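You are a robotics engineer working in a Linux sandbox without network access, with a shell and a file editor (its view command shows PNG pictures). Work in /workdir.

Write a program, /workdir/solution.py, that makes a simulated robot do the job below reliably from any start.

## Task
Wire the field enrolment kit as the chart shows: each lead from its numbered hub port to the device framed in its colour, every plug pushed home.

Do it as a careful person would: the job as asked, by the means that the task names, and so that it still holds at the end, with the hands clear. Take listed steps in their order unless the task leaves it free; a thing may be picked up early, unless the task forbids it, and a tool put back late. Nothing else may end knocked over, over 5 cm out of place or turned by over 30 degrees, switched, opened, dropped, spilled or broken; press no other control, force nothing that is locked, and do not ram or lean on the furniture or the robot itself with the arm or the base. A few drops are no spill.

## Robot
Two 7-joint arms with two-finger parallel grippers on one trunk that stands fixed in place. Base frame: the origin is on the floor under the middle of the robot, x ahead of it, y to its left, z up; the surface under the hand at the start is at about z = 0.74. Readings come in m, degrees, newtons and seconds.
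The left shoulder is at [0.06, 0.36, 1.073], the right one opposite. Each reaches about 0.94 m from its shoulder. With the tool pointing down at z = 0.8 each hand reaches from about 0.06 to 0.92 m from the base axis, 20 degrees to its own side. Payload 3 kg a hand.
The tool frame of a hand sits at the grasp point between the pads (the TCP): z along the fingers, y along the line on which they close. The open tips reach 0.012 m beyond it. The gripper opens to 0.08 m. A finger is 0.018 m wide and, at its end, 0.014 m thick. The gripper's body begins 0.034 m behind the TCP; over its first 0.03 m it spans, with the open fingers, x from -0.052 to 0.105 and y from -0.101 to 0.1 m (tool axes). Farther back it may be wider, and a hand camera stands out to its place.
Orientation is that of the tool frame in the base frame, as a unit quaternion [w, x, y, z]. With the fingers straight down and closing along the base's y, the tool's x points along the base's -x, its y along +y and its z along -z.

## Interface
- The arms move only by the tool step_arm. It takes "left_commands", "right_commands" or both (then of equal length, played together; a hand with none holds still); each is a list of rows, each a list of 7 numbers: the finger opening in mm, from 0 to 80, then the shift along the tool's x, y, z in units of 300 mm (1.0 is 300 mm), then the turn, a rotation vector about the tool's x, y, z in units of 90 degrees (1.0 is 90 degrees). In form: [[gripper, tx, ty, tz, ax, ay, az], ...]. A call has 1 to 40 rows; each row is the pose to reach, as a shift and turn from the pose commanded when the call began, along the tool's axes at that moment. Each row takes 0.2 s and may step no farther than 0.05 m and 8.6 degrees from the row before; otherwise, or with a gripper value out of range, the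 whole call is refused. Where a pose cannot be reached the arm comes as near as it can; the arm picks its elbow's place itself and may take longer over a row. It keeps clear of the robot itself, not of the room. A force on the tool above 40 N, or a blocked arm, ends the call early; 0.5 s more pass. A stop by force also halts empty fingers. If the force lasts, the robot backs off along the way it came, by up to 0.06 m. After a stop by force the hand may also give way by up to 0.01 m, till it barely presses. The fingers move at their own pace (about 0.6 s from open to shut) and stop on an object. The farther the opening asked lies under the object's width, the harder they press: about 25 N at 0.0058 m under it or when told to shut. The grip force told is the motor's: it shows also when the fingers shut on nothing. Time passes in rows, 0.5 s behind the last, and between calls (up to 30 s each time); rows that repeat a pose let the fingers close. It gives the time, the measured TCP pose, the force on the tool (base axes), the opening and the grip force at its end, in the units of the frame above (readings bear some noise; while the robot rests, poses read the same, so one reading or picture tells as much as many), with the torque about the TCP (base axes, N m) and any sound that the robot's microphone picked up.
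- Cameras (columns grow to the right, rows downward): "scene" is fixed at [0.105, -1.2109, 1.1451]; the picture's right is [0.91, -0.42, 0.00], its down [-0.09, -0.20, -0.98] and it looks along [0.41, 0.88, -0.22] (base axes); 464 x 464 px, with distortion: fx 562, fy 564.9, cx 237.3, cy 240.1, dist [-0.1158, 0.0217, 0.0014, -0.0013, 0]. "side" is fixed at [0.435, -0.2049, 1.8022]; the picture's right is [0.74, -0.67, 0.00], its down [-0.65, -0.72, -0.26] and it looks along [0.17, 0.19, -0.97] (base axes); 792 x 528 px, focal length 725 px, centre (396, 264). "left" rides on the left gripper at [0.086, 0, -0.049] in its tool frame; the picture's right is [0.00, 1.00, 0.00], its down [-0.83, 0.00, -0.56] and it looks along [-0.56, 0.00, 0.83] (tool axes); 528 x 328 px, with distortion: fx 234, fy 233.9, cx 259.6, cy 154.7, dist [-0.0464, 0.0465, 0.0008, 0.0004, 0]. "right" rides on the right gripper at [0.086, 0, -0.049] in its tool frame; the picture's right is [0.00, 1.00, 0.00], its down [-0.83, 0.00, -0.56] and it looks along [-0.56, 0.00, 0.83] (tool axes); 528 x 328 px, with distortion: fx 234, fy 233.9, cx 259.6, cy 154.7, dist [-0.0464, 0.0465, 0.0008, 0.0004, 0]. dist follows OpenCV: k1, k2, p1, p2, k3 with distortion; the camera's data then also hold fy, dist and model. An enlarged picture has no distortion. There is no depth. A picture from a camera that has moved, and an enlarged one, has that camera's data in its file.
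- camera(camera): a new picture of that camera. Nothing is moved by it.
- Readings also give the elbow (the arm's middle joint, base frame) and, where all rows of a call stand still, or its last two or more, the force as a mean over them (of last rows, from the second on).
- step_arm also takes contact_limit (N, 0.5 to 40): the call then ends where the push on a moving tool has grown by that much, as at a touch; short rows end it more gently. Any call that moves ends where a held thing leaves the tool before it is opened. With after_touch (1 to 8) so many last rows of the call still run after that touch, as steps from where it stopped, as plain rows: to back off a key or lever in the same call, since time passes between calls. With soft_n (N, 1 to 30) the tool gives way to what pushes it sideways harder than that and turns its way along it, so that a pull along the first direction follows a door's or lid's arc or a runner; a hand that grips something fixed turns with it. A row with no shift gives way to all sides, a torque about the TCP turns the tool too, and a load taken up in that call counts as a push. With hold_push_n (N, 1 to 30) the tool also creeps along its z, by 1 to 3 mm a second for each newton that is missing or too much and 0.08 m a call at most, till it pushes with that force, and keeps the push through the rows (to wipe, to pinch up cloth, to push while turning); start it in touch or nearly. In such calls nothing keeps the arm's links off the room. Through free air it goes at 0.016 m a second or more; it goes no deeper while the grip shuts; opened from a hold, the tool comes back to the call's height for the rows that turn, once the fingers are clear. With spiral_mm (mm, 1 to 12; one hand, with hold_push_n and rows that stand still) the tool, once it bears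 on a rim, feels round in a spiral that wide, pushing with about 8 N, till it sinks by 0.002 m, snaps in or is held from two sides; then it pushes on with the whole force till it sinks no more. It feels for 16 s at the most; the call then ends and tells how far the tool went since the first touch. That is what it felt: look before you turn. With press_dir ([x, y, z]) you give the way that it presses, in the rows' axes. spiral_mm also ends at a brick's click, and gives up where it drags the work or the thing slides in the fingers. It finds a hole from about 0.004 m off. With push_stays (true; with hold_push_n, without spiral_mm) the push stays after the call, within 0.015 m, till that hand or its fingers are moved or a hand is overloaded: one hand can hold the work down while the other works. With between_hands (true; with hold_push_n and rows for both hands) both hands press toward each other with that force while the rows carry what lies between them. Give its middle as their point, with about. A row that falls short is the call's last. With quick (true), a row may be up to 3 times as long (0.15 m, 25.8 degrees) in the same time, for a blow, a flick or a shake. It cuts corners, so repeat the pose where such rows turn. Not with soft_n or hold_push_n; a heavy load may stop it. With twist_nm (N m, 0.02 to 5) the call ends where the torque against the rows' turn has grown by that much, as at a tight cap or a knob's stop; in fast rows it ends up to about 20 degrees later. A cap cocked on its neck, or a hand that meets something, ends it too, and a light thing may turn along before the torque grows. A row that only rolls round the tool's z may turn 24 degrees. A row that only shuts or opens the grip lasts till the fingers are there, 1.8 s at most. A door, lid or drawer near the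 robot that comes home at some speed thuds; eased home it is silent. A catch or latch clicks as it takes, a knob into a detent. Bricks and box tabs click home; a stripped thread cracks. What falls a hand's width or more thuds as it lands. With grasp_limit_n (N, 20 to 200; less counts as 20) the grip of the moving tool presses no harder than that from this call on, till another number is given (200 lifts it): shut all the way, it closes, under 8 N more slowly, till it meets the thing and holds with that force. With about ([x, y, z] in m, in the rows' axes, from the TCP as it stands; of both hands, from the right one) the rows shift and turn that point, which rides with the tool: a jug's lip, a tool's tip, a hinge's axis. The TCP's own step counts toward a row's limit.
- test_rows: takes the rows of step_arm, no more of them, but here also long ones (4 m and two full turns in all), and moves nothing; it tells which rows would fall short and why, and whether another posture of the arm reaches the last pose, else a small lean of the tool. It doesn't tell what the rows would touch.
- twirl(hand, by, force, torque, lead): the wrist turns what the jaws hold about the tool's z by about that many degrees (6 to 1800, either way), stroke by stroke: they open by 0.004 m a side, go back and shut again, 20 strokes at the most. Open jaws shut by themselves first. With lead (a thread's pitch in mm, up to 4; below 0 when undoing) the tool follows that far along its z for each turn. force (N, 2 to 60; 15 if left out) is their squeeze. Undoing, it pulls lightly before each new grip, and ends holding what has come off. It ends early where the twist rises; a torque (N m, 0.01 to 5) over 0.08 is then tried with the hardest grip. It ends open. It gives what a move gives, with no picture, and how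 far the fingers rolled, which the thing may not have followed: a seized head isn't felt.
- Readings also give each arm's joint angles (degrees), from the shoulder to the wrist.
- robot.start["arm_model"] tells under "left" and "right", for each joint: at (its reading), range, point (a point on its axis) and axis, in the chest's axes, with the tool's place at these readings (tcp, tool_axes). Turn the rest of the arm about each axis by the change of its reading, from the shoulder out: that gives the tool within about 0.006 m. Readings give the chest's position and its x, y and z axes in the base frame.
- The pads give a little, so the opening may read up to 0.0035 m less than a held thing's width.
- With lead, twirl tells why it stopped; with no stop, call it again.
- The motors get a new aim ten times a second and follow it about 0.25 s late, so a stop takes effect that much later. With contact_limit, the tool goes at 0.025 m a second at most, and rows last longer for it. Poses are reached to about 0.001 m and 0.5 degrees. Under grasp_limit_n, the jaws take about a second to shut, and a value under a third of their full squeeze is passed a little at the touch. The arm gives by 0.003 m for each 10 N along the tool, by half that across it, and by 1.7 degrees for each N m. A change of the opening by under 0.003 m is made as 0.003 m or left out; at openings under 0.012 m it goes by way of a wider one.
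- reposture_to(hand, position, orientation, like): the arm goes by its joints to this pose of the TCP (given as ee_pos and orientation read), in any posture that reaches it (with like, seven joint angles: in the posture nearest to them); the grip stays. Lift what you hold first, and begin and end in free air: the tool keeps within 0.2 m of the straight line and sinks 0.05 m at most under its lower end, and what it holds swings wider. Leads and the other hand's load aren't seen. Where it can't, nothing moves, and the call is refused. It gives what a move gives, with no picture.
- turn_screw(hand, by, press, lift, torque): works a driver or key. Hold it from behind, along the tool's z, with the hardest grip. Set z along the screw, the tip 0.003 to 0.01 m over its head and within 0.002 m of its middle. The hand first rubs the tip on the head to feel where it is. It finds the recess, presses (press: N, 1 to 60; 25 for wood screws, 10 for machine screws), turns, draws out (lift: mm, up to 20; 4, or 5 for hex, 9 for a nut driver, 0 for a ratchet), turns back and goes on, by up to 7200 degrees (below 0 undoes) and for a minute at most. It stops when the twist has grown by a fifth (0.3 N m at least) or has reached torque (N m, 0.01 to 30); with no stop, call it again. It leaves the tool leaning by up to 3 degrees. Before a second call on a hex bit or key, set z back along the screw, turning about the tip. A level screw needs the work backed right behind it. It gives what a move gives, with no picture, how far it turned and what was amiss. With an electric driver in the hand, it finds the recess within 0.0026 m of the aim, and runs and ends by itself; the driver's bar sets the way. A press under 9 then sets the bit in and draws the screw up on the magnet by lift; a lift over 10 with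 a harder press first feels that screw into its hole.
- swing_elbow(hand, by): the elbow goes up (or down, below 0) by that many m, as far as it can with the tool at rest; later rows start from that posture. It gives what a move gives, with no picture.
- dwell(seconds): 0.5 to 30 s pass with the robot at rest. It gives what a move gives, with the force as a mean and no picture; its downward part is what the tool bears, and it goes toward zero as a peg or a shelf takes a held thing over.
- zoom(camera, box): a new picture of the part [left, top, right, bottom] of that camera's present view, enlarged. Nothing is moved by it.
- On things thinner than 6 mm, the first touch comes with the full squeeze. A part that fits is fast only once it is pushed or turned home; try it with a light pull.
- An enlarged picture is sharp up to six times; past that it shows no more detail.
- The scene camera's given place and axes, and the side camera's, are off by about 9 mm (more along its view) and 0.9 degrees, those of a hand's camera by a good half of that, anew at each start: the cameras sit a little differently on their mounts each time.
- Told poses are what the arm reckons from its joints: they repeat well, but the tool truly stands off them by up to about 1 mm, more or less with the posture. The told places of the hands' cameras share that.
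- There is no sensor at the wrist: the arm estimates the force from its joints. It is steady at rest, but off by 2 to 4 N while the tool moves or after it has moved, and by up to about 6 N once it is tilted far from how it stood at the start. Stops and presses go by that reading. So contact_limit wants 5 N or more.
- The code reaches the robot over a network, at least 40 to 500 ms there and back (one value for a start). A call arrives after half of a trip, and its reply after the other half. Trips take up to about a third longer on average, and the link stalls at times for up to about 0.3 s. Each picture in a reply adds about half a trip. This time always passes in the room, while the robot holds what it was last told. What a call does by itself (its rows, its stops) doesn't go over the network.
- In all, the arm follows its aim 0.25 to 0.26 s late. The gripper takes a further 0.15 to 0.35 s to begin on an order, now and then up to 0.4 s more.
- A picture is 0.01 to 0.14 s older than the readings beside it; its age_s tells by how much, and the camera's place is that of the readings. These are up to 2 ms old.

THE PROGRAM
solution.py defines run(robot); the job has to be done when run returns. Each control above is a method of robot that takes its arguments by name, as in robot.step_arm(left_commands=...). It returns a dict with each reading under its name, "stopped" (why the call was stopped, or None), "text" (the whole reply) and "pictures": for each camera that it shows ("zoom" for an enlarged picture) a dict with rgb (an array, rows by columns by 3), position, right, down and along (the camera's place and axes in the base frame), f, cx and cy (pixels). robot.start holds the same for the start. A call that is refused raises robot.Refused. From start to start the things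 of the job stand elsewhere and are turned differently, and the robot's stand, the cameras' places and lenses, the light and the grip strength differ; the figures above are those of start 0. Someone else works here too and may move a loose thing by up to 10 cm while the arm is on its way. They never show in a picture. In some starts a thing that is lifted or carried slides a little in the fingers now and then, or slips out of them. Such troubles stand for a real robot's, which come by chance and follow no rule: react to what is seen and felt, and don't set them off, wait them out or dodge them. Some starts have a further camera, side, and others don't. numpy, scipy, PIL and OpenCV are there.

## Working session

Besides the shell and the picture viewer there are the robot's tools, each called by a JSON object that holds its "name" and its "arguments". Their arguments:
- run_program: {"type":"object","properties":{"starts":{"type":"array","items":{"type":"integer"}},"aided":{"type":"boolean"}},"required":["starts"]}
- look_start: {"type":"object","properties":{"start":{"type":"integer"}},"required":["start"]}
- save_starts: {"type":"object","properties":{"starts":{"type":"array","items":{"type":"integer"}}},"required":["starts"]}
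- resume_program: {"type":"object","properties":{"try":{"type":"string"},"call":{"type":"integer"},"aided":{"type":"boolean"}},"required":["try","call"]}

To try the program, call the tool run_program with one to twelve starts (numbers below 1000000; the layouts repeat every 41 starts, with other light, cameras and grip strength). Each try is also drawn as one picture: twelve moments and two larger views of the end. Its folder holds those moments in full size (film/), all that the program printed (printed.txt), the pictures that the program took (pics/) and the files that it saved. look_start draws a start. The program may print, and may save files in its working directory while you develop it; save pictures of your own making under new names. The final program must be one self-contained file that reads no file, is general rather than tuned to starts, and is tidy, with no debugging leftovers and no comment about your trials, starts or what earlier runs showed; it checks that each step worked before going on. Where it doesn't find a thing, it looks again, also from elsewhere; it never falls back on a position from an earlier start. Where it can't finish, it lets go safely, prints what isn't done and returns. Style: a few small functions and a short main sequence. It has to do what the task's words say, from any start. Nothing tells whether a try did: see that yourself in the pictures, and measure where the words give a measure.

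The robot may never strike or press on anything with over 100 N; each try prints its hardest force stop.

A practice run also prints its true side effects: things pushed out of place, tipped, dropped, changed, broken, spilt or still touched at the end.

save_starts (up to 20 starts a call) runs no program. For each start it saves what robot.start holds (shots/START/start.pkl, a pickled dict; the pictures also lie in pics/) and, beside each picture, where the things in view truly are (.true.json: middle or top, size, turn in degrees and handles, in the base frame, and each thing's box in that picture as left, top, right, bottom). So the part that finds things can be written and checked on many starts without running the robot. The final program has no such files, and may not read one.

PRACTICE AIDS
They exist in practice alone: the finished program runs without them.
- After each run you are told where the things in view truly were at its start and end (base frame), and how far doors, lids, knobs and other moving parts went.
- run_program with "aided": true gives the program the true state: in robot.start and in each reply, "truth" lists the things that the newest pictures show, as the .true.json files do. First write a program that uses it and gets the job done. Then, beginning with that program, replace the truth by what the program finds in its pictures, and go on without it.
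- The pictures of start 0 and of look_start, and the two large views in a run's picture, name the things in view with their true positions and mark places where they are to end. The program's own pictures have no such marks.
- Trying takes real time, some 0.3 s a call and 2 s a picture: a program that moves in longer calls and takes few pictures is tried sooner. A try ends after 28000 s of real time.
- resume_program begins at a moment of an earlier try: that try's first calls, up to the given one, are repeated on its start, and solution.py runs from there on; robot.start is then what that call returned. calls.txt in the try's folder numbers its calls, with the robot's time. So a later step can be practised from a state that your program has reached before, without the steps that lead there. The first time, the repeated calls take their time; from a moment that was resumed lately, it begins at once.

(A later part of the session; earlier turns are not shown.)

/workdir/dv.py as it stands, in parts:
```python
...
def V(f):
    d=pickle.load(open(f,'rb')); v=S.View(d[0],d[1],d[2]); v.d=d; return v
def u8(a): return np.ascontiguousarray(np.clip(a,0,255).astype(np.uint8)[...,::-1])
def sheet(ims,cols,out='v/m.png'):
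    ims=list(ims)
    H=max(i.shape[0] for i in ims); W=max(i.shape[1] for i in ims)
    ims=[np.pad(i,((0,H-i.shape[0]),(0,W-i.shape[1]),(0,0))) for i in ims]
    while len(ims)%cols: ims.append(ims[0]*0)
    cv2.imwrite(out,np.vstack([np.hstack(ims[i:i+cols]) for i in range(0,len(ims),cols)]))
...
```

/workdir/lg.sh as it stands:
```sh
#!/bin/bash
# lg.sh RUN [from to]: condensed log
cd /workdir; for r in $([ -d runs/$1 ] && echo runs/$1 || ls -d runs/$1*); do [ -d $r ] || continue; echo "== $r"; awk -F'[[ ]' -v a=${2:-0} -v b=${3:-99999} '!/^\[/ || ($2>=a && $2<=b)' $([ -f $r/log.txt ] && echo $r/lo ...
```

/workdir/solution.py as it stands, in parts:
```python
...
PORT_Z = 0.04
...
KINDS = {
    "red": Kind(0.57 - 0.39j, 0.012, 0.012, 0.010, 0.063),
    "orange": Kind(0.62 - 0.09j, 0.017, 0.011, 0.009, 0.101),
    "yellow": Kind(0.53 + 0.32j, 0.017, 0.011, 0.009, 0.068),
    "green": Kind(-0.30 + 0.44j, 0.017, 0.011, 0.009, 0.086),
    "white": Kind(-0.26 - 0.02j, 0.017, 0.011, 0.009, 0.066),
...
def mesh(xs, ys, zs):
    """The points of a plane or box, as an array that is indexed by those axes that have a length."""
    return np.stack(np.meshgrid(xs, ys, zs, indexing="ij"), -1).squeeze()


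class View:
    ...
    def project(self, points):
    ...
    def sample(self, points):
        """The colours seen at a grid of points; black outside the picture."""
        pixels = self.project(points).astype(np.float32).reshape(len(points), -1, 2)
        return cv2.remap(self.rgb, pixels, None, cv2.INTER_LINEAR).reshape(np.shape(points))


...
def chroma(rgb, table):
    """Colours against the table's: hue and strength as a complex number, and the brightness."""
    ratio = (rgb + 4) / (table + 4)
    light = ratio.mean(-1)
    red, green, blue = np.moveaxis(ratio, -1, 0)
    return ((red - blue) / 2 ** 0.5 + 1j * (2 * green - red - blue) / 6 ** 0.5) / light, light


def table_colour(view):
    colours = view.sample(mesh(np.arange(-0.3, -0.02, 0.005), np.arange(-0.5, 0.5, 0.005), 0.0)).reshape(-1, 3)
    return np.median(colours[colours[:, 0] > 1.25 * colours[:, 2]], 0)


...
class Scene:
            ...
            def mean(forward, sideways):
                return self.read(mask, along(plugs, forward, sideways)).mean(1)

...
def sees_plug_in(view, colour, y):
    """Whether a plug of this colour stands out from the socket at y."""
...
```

View /workdir/v/m.png

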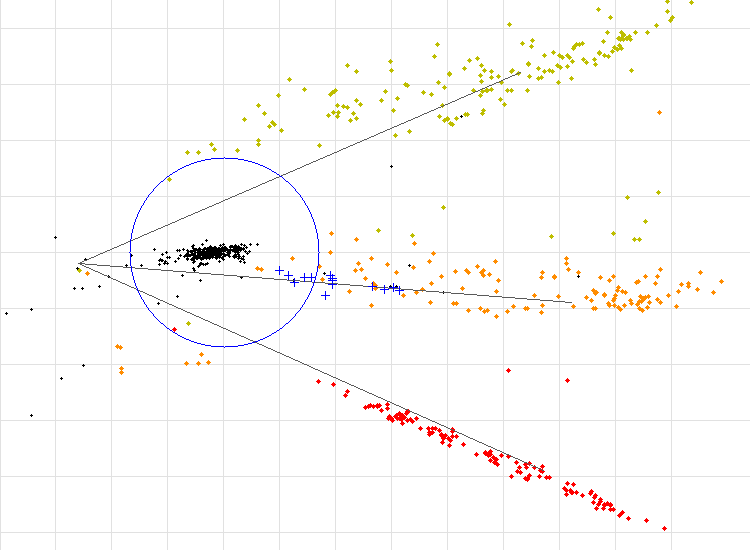

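```bash
cd /workdir && for s in 11 6 19 14; do python3 sm.py 025_start$s | cut -c1-95; done; grep -n "def roll\|def flip\|def tip\|def turn_flat" src_v*/*.py | head; cat src/exp6.py
```

```text
== runs/025_start11 19 attempts; real 978 s
   26 red(-187 176 96) dev l b6 s0 c-0.03 ASIDE lay
   40 ora(-20 169 91) dev l b0 s-90 c0.87 ASIDE lay
   54 pur(-225 -191 -86) dev l b10 s0 c0.22 ASIDE lay
   68 ora(-34 -161 -75) hub l b96 s35 c5.45  MISS
   80 yel(-42 -195 -80) dev l b0 s90 c0.89 ASIDE lay
   96 blu(-108 145 82) hub l b0 s-90 c1.82 ASIDE lay
   110 ora(-32 -145 -48) hub l b76 s0 c2.09  lay reach
   126 ora(-192 -109 -38) hub l b6 s0 c0.02  h0.5/0 IN
   150 yel(-89 147 86) hub l b0 s-90 c0.89  lay
   164 yel(-126 149 88) hub l b6 s0 c-0.03  h1.0/-1 IN
   184 blu(-223 140 118) hub l b6 s0 c0.39  h0.5/-2 reach IN
   207 whi(-62 245 77) hub l b0 s-90 c0.88  lay
   221 whi(-116 256 80) hub l b6 s0 c-0.04  h0.8/0 IN
   242 red(-164 -154 -90) hub l b6 s0 c-0.02  h-0.7/1 IN
   262 pur(-248 200 94) hub l b6 s0 c-0.00  h0.3/3 IN
   283 gre(-289 -296 -93) hub l b0 s-25 c1.30  NOLOOK
   287 gre(-289 -296 -93) hub l b0 s138 c1.30  NOLOOK
   291 gre(-289 -296 -93) hub l b0 s155 c1.31  NOLOOK
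   295 gre(-289 -296 -92) hub l b0 s-90 c1.39  lay reach
== runs/025_start6 35 attempts; real 1787 s
   38 red(-191 169 88) dev l b6 s0 c-0.01 ASIDE lay FORCE
   53 blu(-90 -272 -89) dev r b0 s90 c1.42 ASIDE lay
   79 whi(-47 331 91) hub l b0 s-90 c0.88  lay
   107 whi(-117 326 96) hub l b6 s0 c-0.01  h1.8/-5 h2.5/-5 FORCE IN
   152 yel(-20 165 89) hub l b0 s-90 c0.98  lay
   178 yel(-154 167 90) hub r b6 s0 c-0.03  h1.0/-1 IN
   213 blu(-91 153 85) hub r b0 s-90 c1.12  lay
   229 blu(-162 151 93) hub r b6 s0 c0.04  h0.5/0 IN
   251 ora(-122 -274 -89) hub r b6 s0 c0.12  h0.5/0 IN
   273 red(-217 -158 90) hub r b6 s0 c-0.01  h1.0/-1 IN
   296 gre(-270 -140 91) hub r b6 s0 c0.16  h0.5/0 IN
   318 pur(-250 244 93) hub r b6 s0 c0.24  h0.5/2 IN
   342 yel(-63 -421 -80) dev r b0 s90 c0.88  lay
   356 yel(-170 -413 -87) dev r b6 s0 c-0.02  h0.0/2 IN
   376 ora(-96 376 34) dev l b10 s0 c0.06  h0.8/-1 IN
   395 whi(-17 -306 -47) dev r b48 s35 c1.78  lay
   409 whi(-89 -308 -33) dev r b6 s0 c-0.04  h0.3/0 IN
   430 gre(-169 385 67) dev l b6 s0 c-0.03  h0.3/-1 IN
   450 blu(-134 -447 -57) dev r b6 s0 c-0.03  h0.3/0 IN
   471 red(-223 408 71) dev l b10 s0 c0.07  h0.5/0 IN
   492 pur(-258 -320 -95) dev r b10 s0 c0.21  MISS
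   504 pur(-259 -318 -99) dev r b9 s0 c0.26  MISS
   520 pur(-259 -320 -95) dev r b10 s0 c0.55  MISS
   532 pur(-260 -320 -96) dev r b9 s0 c0.60  MISS
   548 pur(-259 -319 -98) dev r b6 s0 c0.89  MISS
   560 pur(-259 -319 -99) dev r b10 s0 c0.90  MISS
   574 pur(-259 -319 -98) dev r b9 s0 c0.95  MISS
   590 pur(-259 -319 -97) dev l b6 s0 c0.96  MISS
   606 pur(-260 -320 -97) dev r b7 s0 c0.99  MISS
   618 pur(-261 -319 -99) dev l b7 s0 c1.06  lay
   638 pur(-226 -314 -77) dev l b7 s0 c1.07  MISS
   652 pur(-227 -314 -77) dev l b10 s0 c1.08  MISS
   666 pur(-227 -315 -78) dev r b0 s90 c1.14  lay
   680 pur(-215 -372 -97) dev r b3 s180 c1.19  MISS
   692 pur(-215 -372 -97) dev r b-9 s180 c1.22  reach MISS
== runs/025_start19 42 attempts; real 2455 s
   38 whi(-46 276 88) hub l b0 s-90 c0.90  lay
   52 whi(-115 276 62) hub l b6 s0 c0.03  h0.0/0 IN
   76 ora(-36 -161 99) hub r b0 s-90 c2.09  lay
   93 ora(-219 -95 66) hub r b6 s0 c0.38  h-0.7/-2 h-2.0/6 FAIL lay
   120 ora(-121 -99 69) hub l b6 s0 c-0.00  MISS
   136 ora(-121 -93 69) hub r b10 s0 c0.07  MISS
   149 ora(-122 -92 67) hub r b7 s0 c0.08  MISS
   162 ora(-123 -92 70) hub l b10 s0 c0.10  MISS
   178 blu(-94 167 91) hub r b0 s-90 c1.23  lay
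   196 blu(-128 165 91) hub r b6 s0 c0.08  h0.5/-1 IN
   218 yel(-164 335 92) hub l b6 s0 c-0.02  h-0.7/3 IN
   244 red(-192 -196 -86) hub l b6 s0 c0.19  h-0.7/2 IN
   264 pur(-201 277 83) hub l b6 s0 c-0.00  h0.8/2 IN
   288 gre(-252 -239 -85) hub l b6 s0 c-0.03  h0.5/-1 IN
   311 whi(-48 -154 36) dev l b0 s-25 c1.27 ASIDE lay
   329 yel(-134 -264 -85) dev l b6 s0 c-0.04  h0.3/2 IN
   354 ora(-64 306 76) dev l b0 s-90 c0.90  lay
   368 ora(-117 360 81) dev l b10 s0 c0.07  h0.5/0 IN
   389 whi(-100 -172 11) dev r b6 s0 c0.31  h1.0/-1 IN
   410 gre(-264 305 64) dev r b6 s0 c1.00  lay
   428 gre(-208 315 61) dev l b6 s0 c0.00  h-0.2/0 reach IN
   450 blu(-81 -413 -97) dev l b0 s90 c1.02  lay
   466 blu(-116 -408 -104) dev l b6 s0 c0.05  h1.3/-1 IN
   492 red(-222 389 72) dev l b6 s0 c-0.01  h-0.2/0 IN
   516 pur(-205 -276 -61) dev r b10 s0 c0.20  h1.3/1 IN
   539 ora(-112 -107 27) hub l b7 s0 c0.31  SLIP FAIL
   551 ora(-91 -86 14) hub r b9 s0 c0.32  FORCE FAIL lay
   569 ora(-18 191 -1) hub l b44 s0 c1.40  MISS
   597 ora(-113 -68 12) hub l b60 s0 c1.48  FORCE FAIL lay(side)
   613 pur(-23 -92 53) hub l b48 s-35 c1.77  MISS
   627 pur(-31 -85 51) hub l b48 s-35 c1.77  MISS
   639 pur(-32 -71 7) hub r b44 s0 c2.69  MISS
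   650 pur(-34 -72 10) hub l b10 s0 c0.39  h-1.0/15 FAIL lay
   667 pur(-227 12 24) hub r b6 s0 c-0.04  h0.3/4 IN
   688 ora(-127 -42 41) hub l b9 s0 c0.41  h6.5/14 h3.8/-8 FAIL lay
   728 ora(-178 -17 27) hub r b6 s0 c0.49  MISS
   741 ora(-180 -17 26) hub l b10 s0 c0.56  MISS
   757 ora(-179 -17 28) hub l b10 s0 c0.57  MISS
   773 ora(-181 -18 28) hub l b10 s0 c0.54  MISS
   789 ora(-181 -17 28) hub r b10 s0 c0.57  MISS
   802 ora(-180 -17 25) hub r b7 s0 c0.58  MISS
   815 ora(-181 -19 26) hub r b9 s0 c0.78  MISS
== runs/025_start14 23 attempts; real 1751 s
   38 red(-186 271 90) dev l b6 s0 c-0.01 ASIDE lay
   52 blu(-33 -171 -75) dev r b0 s90 c0.87 ASIDE lay
   66 yel(-19 169 73) hub l b0 s-90 c1.08  lay
   81 yel(-90 127 16) hub r b3 s0 c1.23  lay
   99 yel(-103 -184 -63) dev r b6 s0 c0.27 ASIDE lay
   113 yel(-251 210 74) hub r b0 s-90 c1.57  lay
   131 yel(-165 220 64) hub r b6 s0 c0.04  h0.8/-1 IN
   153 whi(-40 281 80) hub l b0 s-90 c0.87  lay
   167 whi(-160 310 101) hub r b6 s0 c-0.00  h-0.5/0 IN
   189 blu(-114 115 82) hub r b6 s0 c0.15  h0.8/-1 IN
   212 ora(-118 -266 -90) hub r b6 s0 c-0.01  h0.8/0 IN
   234 red(-214 -167 -84) hub l b6 s0 c0.16  h0.0/1 IN
   255 pur(-229 196 90) hub r b0 s-25 c1.42  lay
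   283 pur(-182 194 66) hub r b6 s0 c-0.03  SLIP h0.5/2 IN
   316 ora(-134 329 107) dev l b10 s0 c0.10  h0.5/0 IN
   348 yel(-185 -399 -89) dev r b0 s90 c1.02  lay
   374 yel(-217 -434 -90) dev r b10 s0 c0.07  h2.8/-7 IN
   407 whi(-17 -342 -73) dev r b0 s90 c1.08  lay
   433 whi(-117 -347 -91) dev r b6 s0 c-0.02  h0.3/0 IN
   466 blu(-203 -358 -72) dev r b44 s180 c1.55  lay
   492 blu(-164 -375 -72) dev r b6 s0 c-0.03  h0.0/0 IN
   525 red(-184 455 91) dev l b10 s0 c0.08  h0.3/0 IN
   558 pur(-226 -367 -47) dev r b10 s0 c0.19  h0.0/-1 IN
src_v2/d_act.py:407:def roll_flat(hand, kind):
src_v2/exp3.py:2:def tip_over(job, hand, kind, way, run, rise):
src_v3/d_act.py:424:def roll_flat(hand, kind):
src_v3/exp3.py:2:def tip_over(job, hand, kind, way, run, rise):
src_v4/d_act.py:346:def roll_flat(hand, kind):
src_v4/exp3.py:2:def tip_over(job, hand, kind, way, run, rise):
src_v5/d_act.py:346:def roll_flat(hand, kind):
src_v5/exp3.py:2:def tip_over(job, hand, kind, way, run, rise):
src_v6/d_act.py:372:def roll_flat(hand, kind, way):
src_v6/exp3.py:2:def tip_over(job, hand, kind, way, run, rise):

TIPS = {'red': (0.002, 0.0095), 'blue': (0.006, 0.011), 'purple': (0.007, 0.008)}
def pinch_pose(plug, pitch, out):
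    half, top = TIPS.get(plug.colour, (0.006, 0.0078))
    yaw = wrap(plug.heading - 90 * np.sign(plug.heading))
    ahead, up = low_edge(pitch)
    height = top - (out - half) * np.tan(np.radians(pitch)) - 0.0005
    return np.array([*(np.array([plug.x, plug.y]) - (out + ahead) * direction(yaw)), height - up, yaw, pitch, 0])

def experiment(job):
    scene = survey(job)
    todo = [('white', 1, -0.09, 0.40), ('orange', -1, -0.115, -0.37), ('blue', 1, -0.13, 0.25), ('blue', -1, -0.105, -0.28),
            ('red', 1, -0.225, 0.30), ('purple', 1, -0.20, 0.39), ('white', -1, -0.05, -0.15)]
    for colour, side, gx, gy in todo:
        plug = max((p for p in scene.plugs if p.colour == colour), key=lambda p: p.y * side)
        hand = job.hands[0 if side > 0 else 1]
        travel(job, hand, aim([plug.x, plug.y, 0.005], 0, 14, 0.16), grip=37)
        near = Scene((max(plug.x - 0.12, -0.37), min(plug.x + 0.12, -0.002)), (plug.y - 0.12, plug.y + 0.12))
        seen = [each for each in near.add(hand.look()).plugs if each.colour == colour and np.hypot(each.x - plug.x, each.y - plug.y) < 0.03]
        log('PINCH', ps(plug), 'near', [ps(p) for p in seen]); truth(job, colour)
        plug = seen[0] if seen else plug
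        options = [pinch_pose(plug, pitch, out) for pitch in (25, 32) for out in (0.0115, 0.014, 0.016)]
        options = [p for p in options if job.clearance(p, 0.037) > 0.001]
        if not options:
            log('no pose'); continue
        pose = options[0]
        hand.move(pose + [0, 0, 0.05, 0, 0, 0], pose + [0, 0, 0.012, 0, 0, 0], hold=1)
        hand.move(pose, step=0.004, contact_limit=7)
        hand.shift(grip=0, hold=1, touching=True)
        hand.look([170, 195, 362, 314])
        hand.move(hand.pose[:3] + [-0.003, 0, 0.025], [gx, gy, hand.pose[2] + 0.025], step=0.02, hold=1, touching=True)
        hand.look([170, 195, 362, 314]); truth(job, colour)
        hand.move([gx, gy, pose[2]], step=0.004, contact_limit=7)
        hand.shift(grip=40, hold=2)
        hand.shift(dz=0.06)
        scene = survey(job); truth(job, colour)
```

```bash
cd /workdir && W=200 ./lg.sh 025_start14 234 316 | grep -E "survey|handle|free_spot|>|look_c"; W=200 ./lg.sh 025_start6 38 53| grep -B2 -A1 ">"; W=200 ./lg.sh 025_start6 107 152 | grep -B1 -A1 "> stop"; W=200 ./lg.sh 025_start11 283 330 | tail -12; python3 ends.py 0.7 025_start14:234 025_start14:255 025_start14:283 025_start14:316
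```

```text
[234 871] survey -> 10: ora(-133 331 106 0.97) whi(-18 -331 -65 0.94) blu(-169 -379 -80 0.97) yel(-184 -398 -88 0.98)
[234 871] handle red(-214 -167 -84 0.93) hub l (-214.3 -161.1 17.8 -84 14 0) b6 s0 c0.16 
[237 877] look_closely -> l (-214.3 -162.6 17.8 -85 14 0) b6 s0 c0.26
[241 898] pick -> ok
[243 918] see_held -> lift 0 tilt 1
[248 932] > heard: snap
[251 935] plug_in -> True
[255 941] survey -> 9: red(-185 455 -91 0.75)
[255 942] handle pur(-229 196 90 1.00) hub r (-229 196.3 18.9 65 30 0) b0 s-25 c1.42 
[258 947] look_closely -> r (-228.7 197 18.9 65 30 0) b0 s-25 c1.36
[262 956] pick -> ok
[262 956] free_spot -> ('(-181 195 19.7 65 30 0)', False)
[283 1005] survey -> 8: pur(-182 194 66 1.00) red(-184 455 91 0.97) pur(-223 -344 -87 1.00)
[283 1005] handle pur(-182 194 66 1.00) hub r (-184.8 188.5 14.8 66 14 0) b6 s0 c-0.03 
[286 1011] look_closely -> r (-185.1 186.9 14.8 66 14 0) b6 s0 c-0.03
[290 1016] pick -> ok
[291 1028] > heard: thud, thud
[292 1030] see_held -> lift 0.5 tilt 2
[297 1045] > heard: snap
[300 1049] plug_in -> True
[316 1077] survey -> 6: pur(-222 -363 -44 1.00)
[316 1077] handle ora(-134 329 107 1.00) device l (-130.7 319.8 14.8 107 14 0) b10 s0 c0.10 
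== runs/025_start6
[38 68] survey -> 14: yel(-19 167 89 0.83)
[38 68] handle red(-191 169 88 0.98) device l (-191.3 162.8 14.8 88 14 0) b6 s0 c-0.01 ASIDE
[41 76] look_closely -> l (-190.7 166.2 14.8 87 14 0) b6 s0 c-0.01
[44 80] l to (-190.7 166.2 14.8 87 14 0) at (-190.2 166 15.1 87.1 14 0) F [-0. 0. 1.] op 16.8 
[45 81] l to (-190.5 166.2 14.9) at (-190.2 166.2 14.9 87.1 14 0) F [-0. 0. 1.] op 10.9 
[45 81] pick -> ok
[45 81] lay_down red(-191 169 88 0.98)
[45 82] free_spot -> ('(-217.2 384 14.9 88 14 0)', False)
[46 109] l to (-217.2 384 44.9 88 14 0) at (-216.6 384.1 44.5 88 13.9 0) F [ 0. -0. 0.] op 10.9 
[47 117] > stopped in row 8 (left hand): the force on the tool passed its limit at 40 N (the readings are from after the stop); the commanded pose is now the mea
[47 117] l to (-217 384.1 14.9) at (-216.4 384.1 14.9 88 13.9 0) F [0. 0. 0.] op 10.9 STOP
[53 129] survey -> 14: red(-217 390 89 1.00) red(-210 -155 -89 0.98)
[53 129] handle blu(-90 -272 -89 0.96) device r (-98.4 -272.4 22.5 1 25 0) b0 s90 c1.42 ASIDE
[133 407] > heard: snap
[133 407] > stopped in row 2 (left hand): the force on the tool passed its limit at 41 N (the readings are from after the stop); the commanded pose is now the mea
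[133 407] l to (-12.7) at (-20 37.5 50.7 2.2 10.3 -0.3) F [-3. 2. 3.] op 15.8 STOP
[301 944] l to (-279.7 -296.9 20.6) at (-279.5 -297 20.7 -181.9 25.1 0.1) F [-1. -1. 1.] op 28.6 
[301 944] pick -> ok
[301 944] lay_down gre(-289 -296 -92 1.00)
[301 945] free_spot -> ('(-190.5 -315.3 20.7 -182 25.1 0)', False)
[302 955] l to (-190.5 -315.3 50.7 -182 25.1 0) at (-190.6 -315.1 50.5 -181.9 25.1 0.1) F [-0. -1. 1.] op 28.6 
[303 958] l to (-190.6 -315.2 20.7) at (-190.4 -315.6 20.8 -182.1 25 0.1) F [ 1. -1. 0.] op 28.6 
[308 970] > left hand out of reach, approached as far as the arm can: row 15 (row 15: joint 2, 7 at its end (1 is at the shoulder); short by 0.011 m and 3 degre
[309 970] > left hand out of reach, approached as far as the arm can: row 2 (row 2: joint 2, 7 at its end (1 is at the shoulder); short by 0.001 m and 8 degrees
[310 973] unwind left J[-19,-99,66,148,88,103,119] J[0,-22,0,141,0,61,0]
[311 977] > left hand out of reach, approached as far as the arm can: row 28 (row 28: joint 2, 7 at its end (1 is at the shoulder); short by 0.009 m and 9 degre
[312 978] > left hand out of reach, approached as far as the arm can: row 2 (row 2: joint 2, 7 at its end (1 is at the shoulder); short by 0.002 m and 8 degrees
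[312 978] DONE [('green', 'hub'), ('white', 'device'), ('blue', 'device'), ('yellow', 'device'), ('orange', 'device'), ('red', 'device'), ('green', 'device'), ('purple', 'device')]
```

View /workdir/v/m.png

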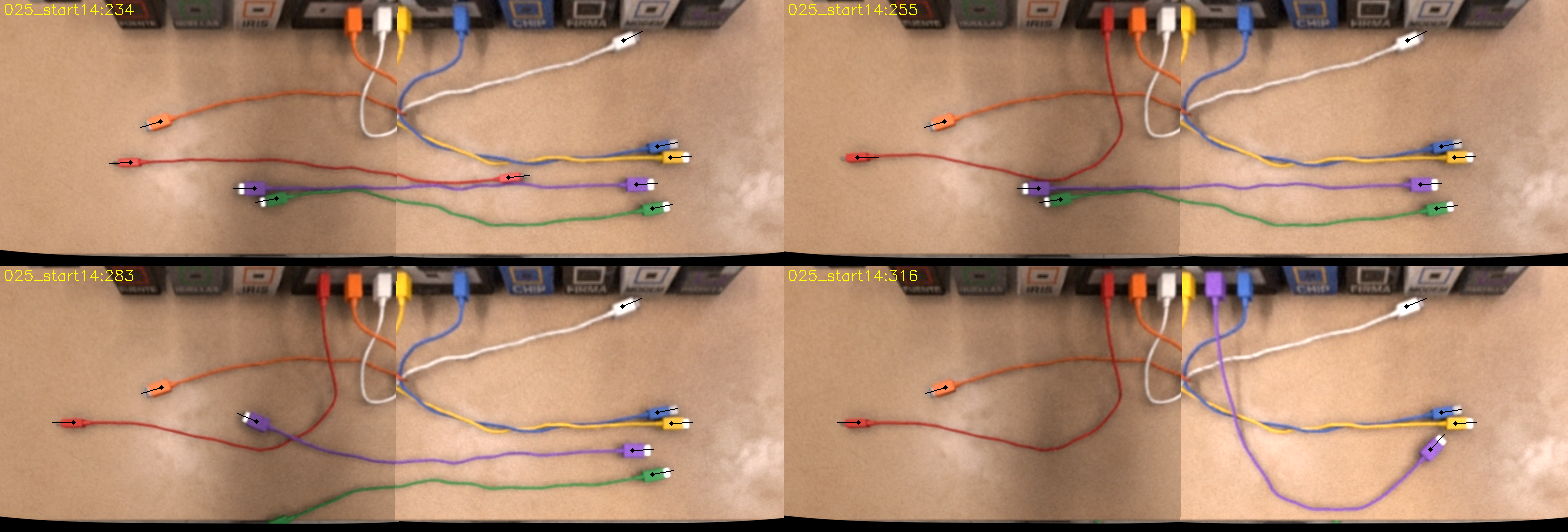

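```bash
cd /workdir && python3 - <<'E'
from dv import *
from solution import *
num=lambda f:int(f.split('/')[-1][1:].split('_')[0])
ims=[]
for run,a,b,col,y in (('025_start8',250,268,'red',.114),('025_start8',400,415,'red',.114),('025_start7',426,435,'yellow',-.038),('025_start7',700,718,'yellow',-.038)):
  for f in sorted([p for p in glob.glob('runs/%s/p*_survey.pkl'%run) if a<num(p)<=b],key=num)[:4]:
    v=V(f); kind=KINDS[col]
    top = mesh(np.linspace(-0.027, -0.019, 5), y + np.linspace(-0.3, 0.3, 5) * kind.width, PORT_Z + kind.height / 2)
    tint, light = chroma(v.sample(top), table_colour(v)); print(f[5:],sees_plug_in(v,col,y),np.median(tint.real).round(2),np.median(tint.imag).round(2),np.median(light).round(2))
    c=v.project(top.reshape(-1,3)); m=c.mean(0)
    im=cv2.warpAffine(u8(v.rgb),np.float32([[-3,0,3*m[0]+130],[0,-3,3*m[1]+100]]),(260,220))
    for q in c: cv2.circle(im,(int(130-3*(q[0]-m[0])),int(100-3*(q[1]-m[1]))),0,(0,255,0))
    ims.append(im)
sheet(ims,6)
E
```

```text
025_start8/p254_survey.pkl False 0.82 -0.25 0.51
025_start8/p256_survey.pkl False 0.61 -0.17 0.64
025_start8/p259_survey.pkl False 0.61 -0.25 0.7
025_start8/p262_survey.pkl False 0.65 -0.25 0.71
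025_start8/p401_survey.pkl False 0.52 0.06 0.74
025_start8/p404_survey.pkl False 0.55 0.03 0.75
025_start8/p409_survey.pkl False 0.7 0.04 0.7
025_start8/p411_survey.pkl False -0.44 -0.05 0.03
025_start7/p428_survey.pkl True 0.75 0.41 1.03
025_start7/p431_survey.pkl True 0.76 0.42 0.98
025_start7/p433_survey.pkl False -0.45 -0.05 0.03
025_start7/p435_survey.pkl False -0.41 -0.05 0.03
025_start7/p705_survey.pkl False 0.62 0.19 0.14
025_start7/p707_survey.pkl False 0.84 0.34 0.54
025_start7/p710_survey.pkl False 0.72 0.27 0.23
025_start7/p712_survey.pkl False -0.45 -0.05 0.04
```

View /workdir/v/m.png

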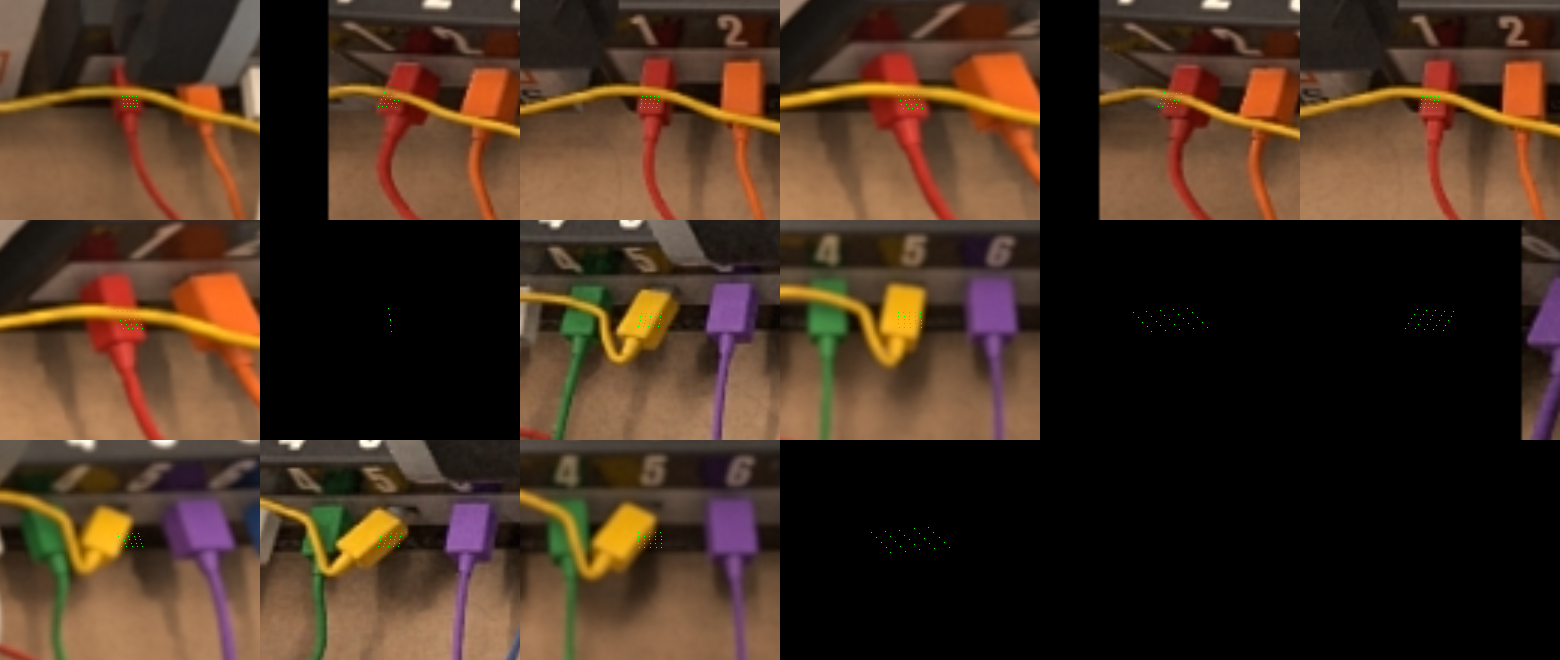

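```bash
cd /workdir && python3 ends.py 0.7 025_start8:193 025_start8:215 025_start8:238 025_start8:268 025_start7:290 025_start7:312 025_start7:334 025_start7:369
```

```text
(no output)
```

View /workdir/v/m.png

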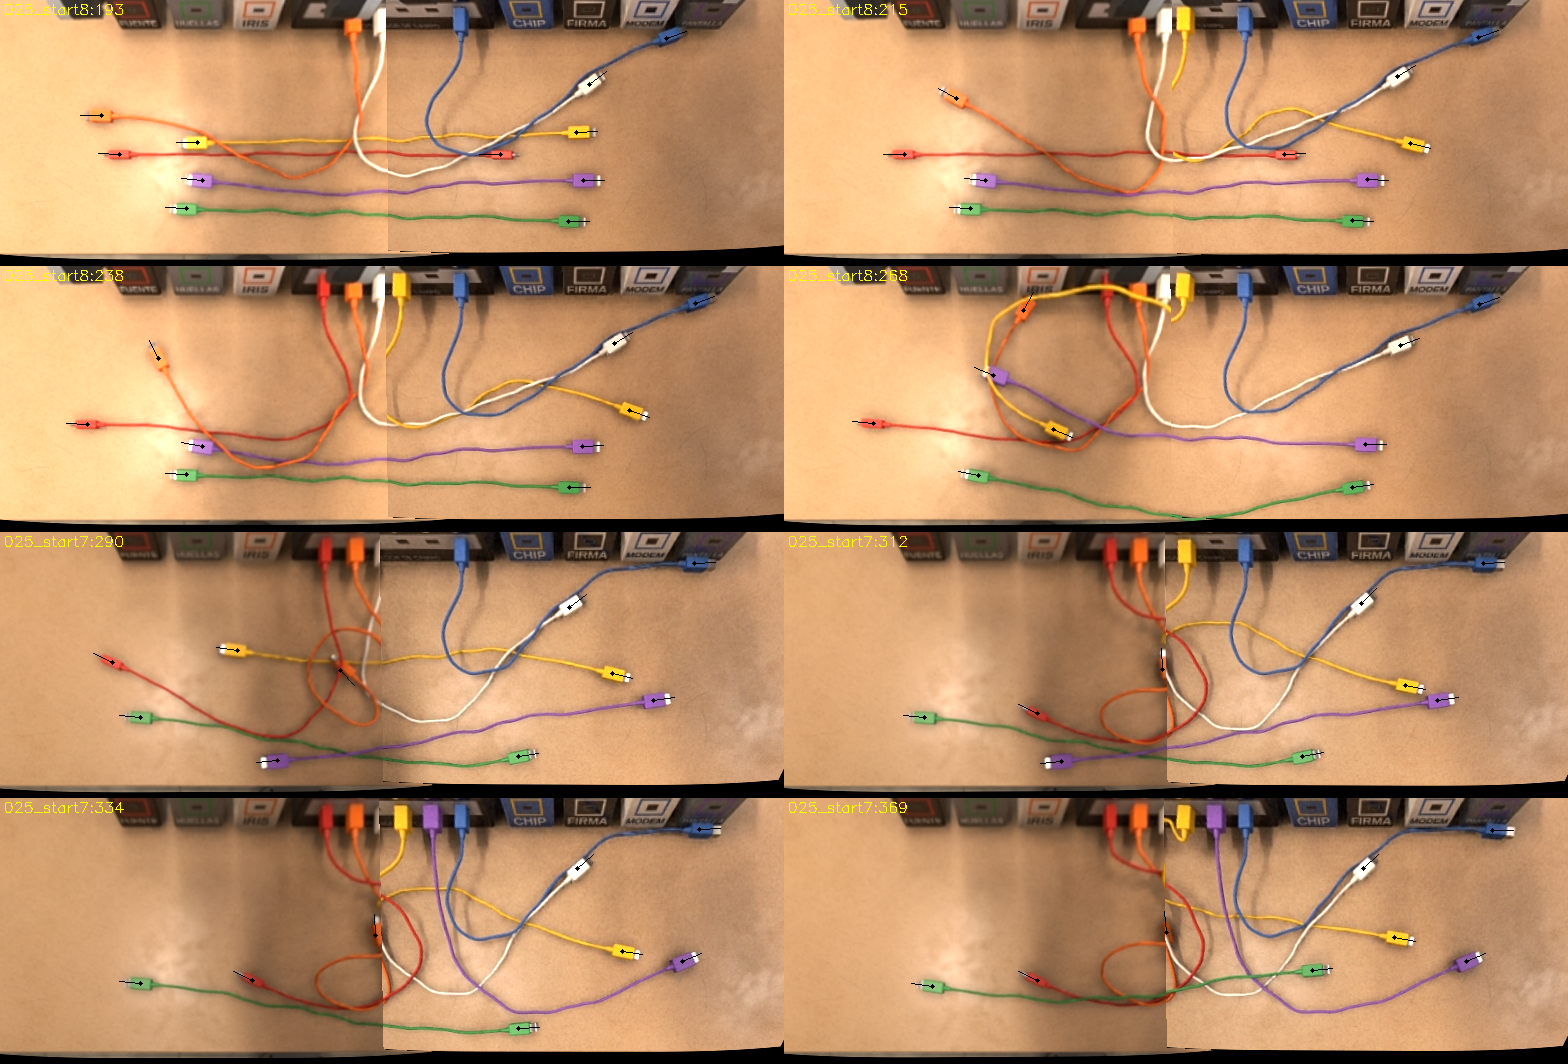

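```bash
cd /workdir && grep -c "pop" runs/02[45]*/log.txt | grep -v ":0"; grep -h "heard" runs/02[45]*/log.txt | sed 's/.*heard/heard/' | sort | uniq -c; grep -n "pop" runs/025_start7/log.txt runs/025_start19/log.txt; grep -h "left the\|slid\|slip" runs/02[45]*/log.txt | sed 's/.*> //' | cut -c1-120 | sort | uniq -c | sort -rn | head -5; W=200 ./lg.sh 025_start25 309 321 | tail -8;  W=200 ./lg.sh 025_start2 52 66 | tail -8
```

```text
runs/024_start1/log.txt:1
runs/025_start12/log.txt:1
runs/025_start19/log.txt:1
runs/025_start37/log.txt:2
runs/025_start7/log.txt:2
      7 heard: pop
    287 heard: snap
      1 heard: thud
      1 heard: thud, thud
runs/025_start7/log.txt:404:[673 t=1341 r=2698]       > heard: pop
runs/025_start7/log.txt:426:[702 t=1405 r=2848]       > heard: pop
runs/025_start19/log.txt:390:[605 t=1136 r=1803]       > heard: pop
      1 stopped in row 7 (left hand): the held thing left the tool; the commanded pose is now the measured one
      1 stopped in row 4 (right hand): the held thing left the tool; the commanded pose is now the measured one
      1 stopped in row 1 (right hand): the held thing left the tool; the commanded pose is now the measured one
[315 982] r to (-176 -364.6 17.9) at (-175.9 -364.6 18.2 -90 14 -0.2) F [-0. 0. 1.] op 16 
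[315 982] pick -> ok
[315 982] plug_in ('yellow', 'device')
[316 988] > stopped in row 4 (right hand): the held thing left the tool; the commanded pose is now the measured one
[316 988] r to (-52 -197.7 52.7 0 14 0) at (-163 -344.6 47 -74 14 -0.2) F [-1. 0. 0.] op 0 STOP
[316 988] plug_in -> False
[320 995] survey -> 7: 
[320 995] handle yel(-176 -372 -90 0.90) device r (-176.3 -362.3 17.8 -90 14 0) b10 s0 c0.23 
[58 178] pick -> ok
[58 178] lay_down blu(-88 -272 -89 0.94)
[58 179] free_spot -> ('(-126.5 -390.1 22.1 1 25.3 0)', False)
[59 181] > stopped in row 1 (right hand): the held thing left the tool; the commanded pose is now the measured one
[59 181] r to (-126.5 -390.1 52.1 1 25.3 0) at (-97.1 -270.7 27.2 0.1 25.2 -0.2) F [ 2. -1. -2.] op 0 STOP
[60 182] r to (-97.1 -270.7 22.1) at (-97.4 -270.7 22 0.1 25.3 -0.2) F [ 1. -1. -3.] op 0 
[66 193] survey -> 14: blu(-88 257 89 0.97) blu(-81 -286 -84 0.97)
[66 193] handle ora(-28 -150 -70 0.98) hub l (-37.3 -153.2 19.7 20 32 0) b0 s90 c1.08 
```

```bash
cd /workdir && python3 - <<'E'
import glob,re
for r in sorted(glob.glob('runs/025*')):
    out=[];ops=[];col=None
    for l in open(r+'/log.txt'):
        m=re.search(r'\] handle (\w+)',l)
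        if m: col=m[1];ops=[];n=l[1:l.index(' ')];g=''
        m=re.search(r'look_closely -> \w \(.*\) (b\S+ s\S+) c(\S+)',l)
        if m: g=m[1]+' c'+m[2]
        m=re.search(r' op (\S+)',l)
        if m: ops.append(m[1])
        if 'pick -> MISS' in l: out.append('%s %s %s %s'%(n,col,g,'/'.join(ops[1:]) if len(ops)>1 else 'noclose'))
    print(r[9:],'; '.join(out))
E
```

```text
start11 68 ora b96 s35 c5.57 2.0
start12 206 ora b0 s90 c0.88 0.0; 222 ora b10 s0 c0.10 noclose; 662 ora b7 s0 c0.45 19.1; 675 ora b10 s0 c0.47 18.8; 688 ora b9 s0 c0.60 18.8; 701 ora b6 s0 c0.70 18.6; 714 ora b7 s0 c0.79 18.8
start14 
start19 120 ora b6 s0 c0.00 19.2; 136 ora b10 s0 c0.07 19.2; 149 ora b7 s0 c0.08 19.2; 162 ora b10 s0 c0.10 19.2; 569 ora b44 s0 c1.40 0.0; 613 pur b92 s0 c2.27 0.0; 627 pur b44 s0 c2.71 noclose; 639 pur b7 s0 c0.07 noclose; 728 ora b6 s0 c0.48 18.2; 741 ora b7 s0 c0.59 18.2; 757 ora b9 s0 c0.76 18.5; 773 ora b10 s0 c0.59 18.7; 789 ora b10 s0 c0.58 18.2; 802 ora b7 s0 c0.59 18.2; 815 ora b9 s0 c0.76 18.2
start2 354 whi b0 s-90 c1.15 noclose
start25 
start37 538 pur b92 s180 c1.68 noclose; 562 yel b0 s-90 c0.88 0.0; 935 pur b10 s0 c1.07 21.3; 979 pur b3 s0 c1.20 20.9; 1147 yel b0 s-90 c9.33 0.0
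start38 665 pur b0 s90 c0.94 noclose
start6 492 pur b10 s0 c0.21 11.9; 504 pur b9 s0 c0.27 11.9; 520 pur b10 s0 c0.55 11.9; 532 pur b9 s0 c0.60 11.9; 548 pur b6 s0 c0.90 11.9; 560 pur b10 s0 c0.91 11.9; 574 pur b9 s0 c0.95 11.9; 590 pur b6 s0 c0.96 11.9; 606 pur b7 s0 c1.00 11.9; 638 pur b7 s0 c1.06 11.9; 652 pur b10 s0 c1.07 11.9; 680 pur b3 s180 c1.18 11.9; 692 pur b3 s0 c1.21 noclose
start7 661 red b60 s180 c1.46 noclose; 733 yel b96 s-35 c3.90 noclose; 881 yel b48 s-35 c6.40 noclose
start8 545 yel b0 s90 c0.88 0.0
start9 
```

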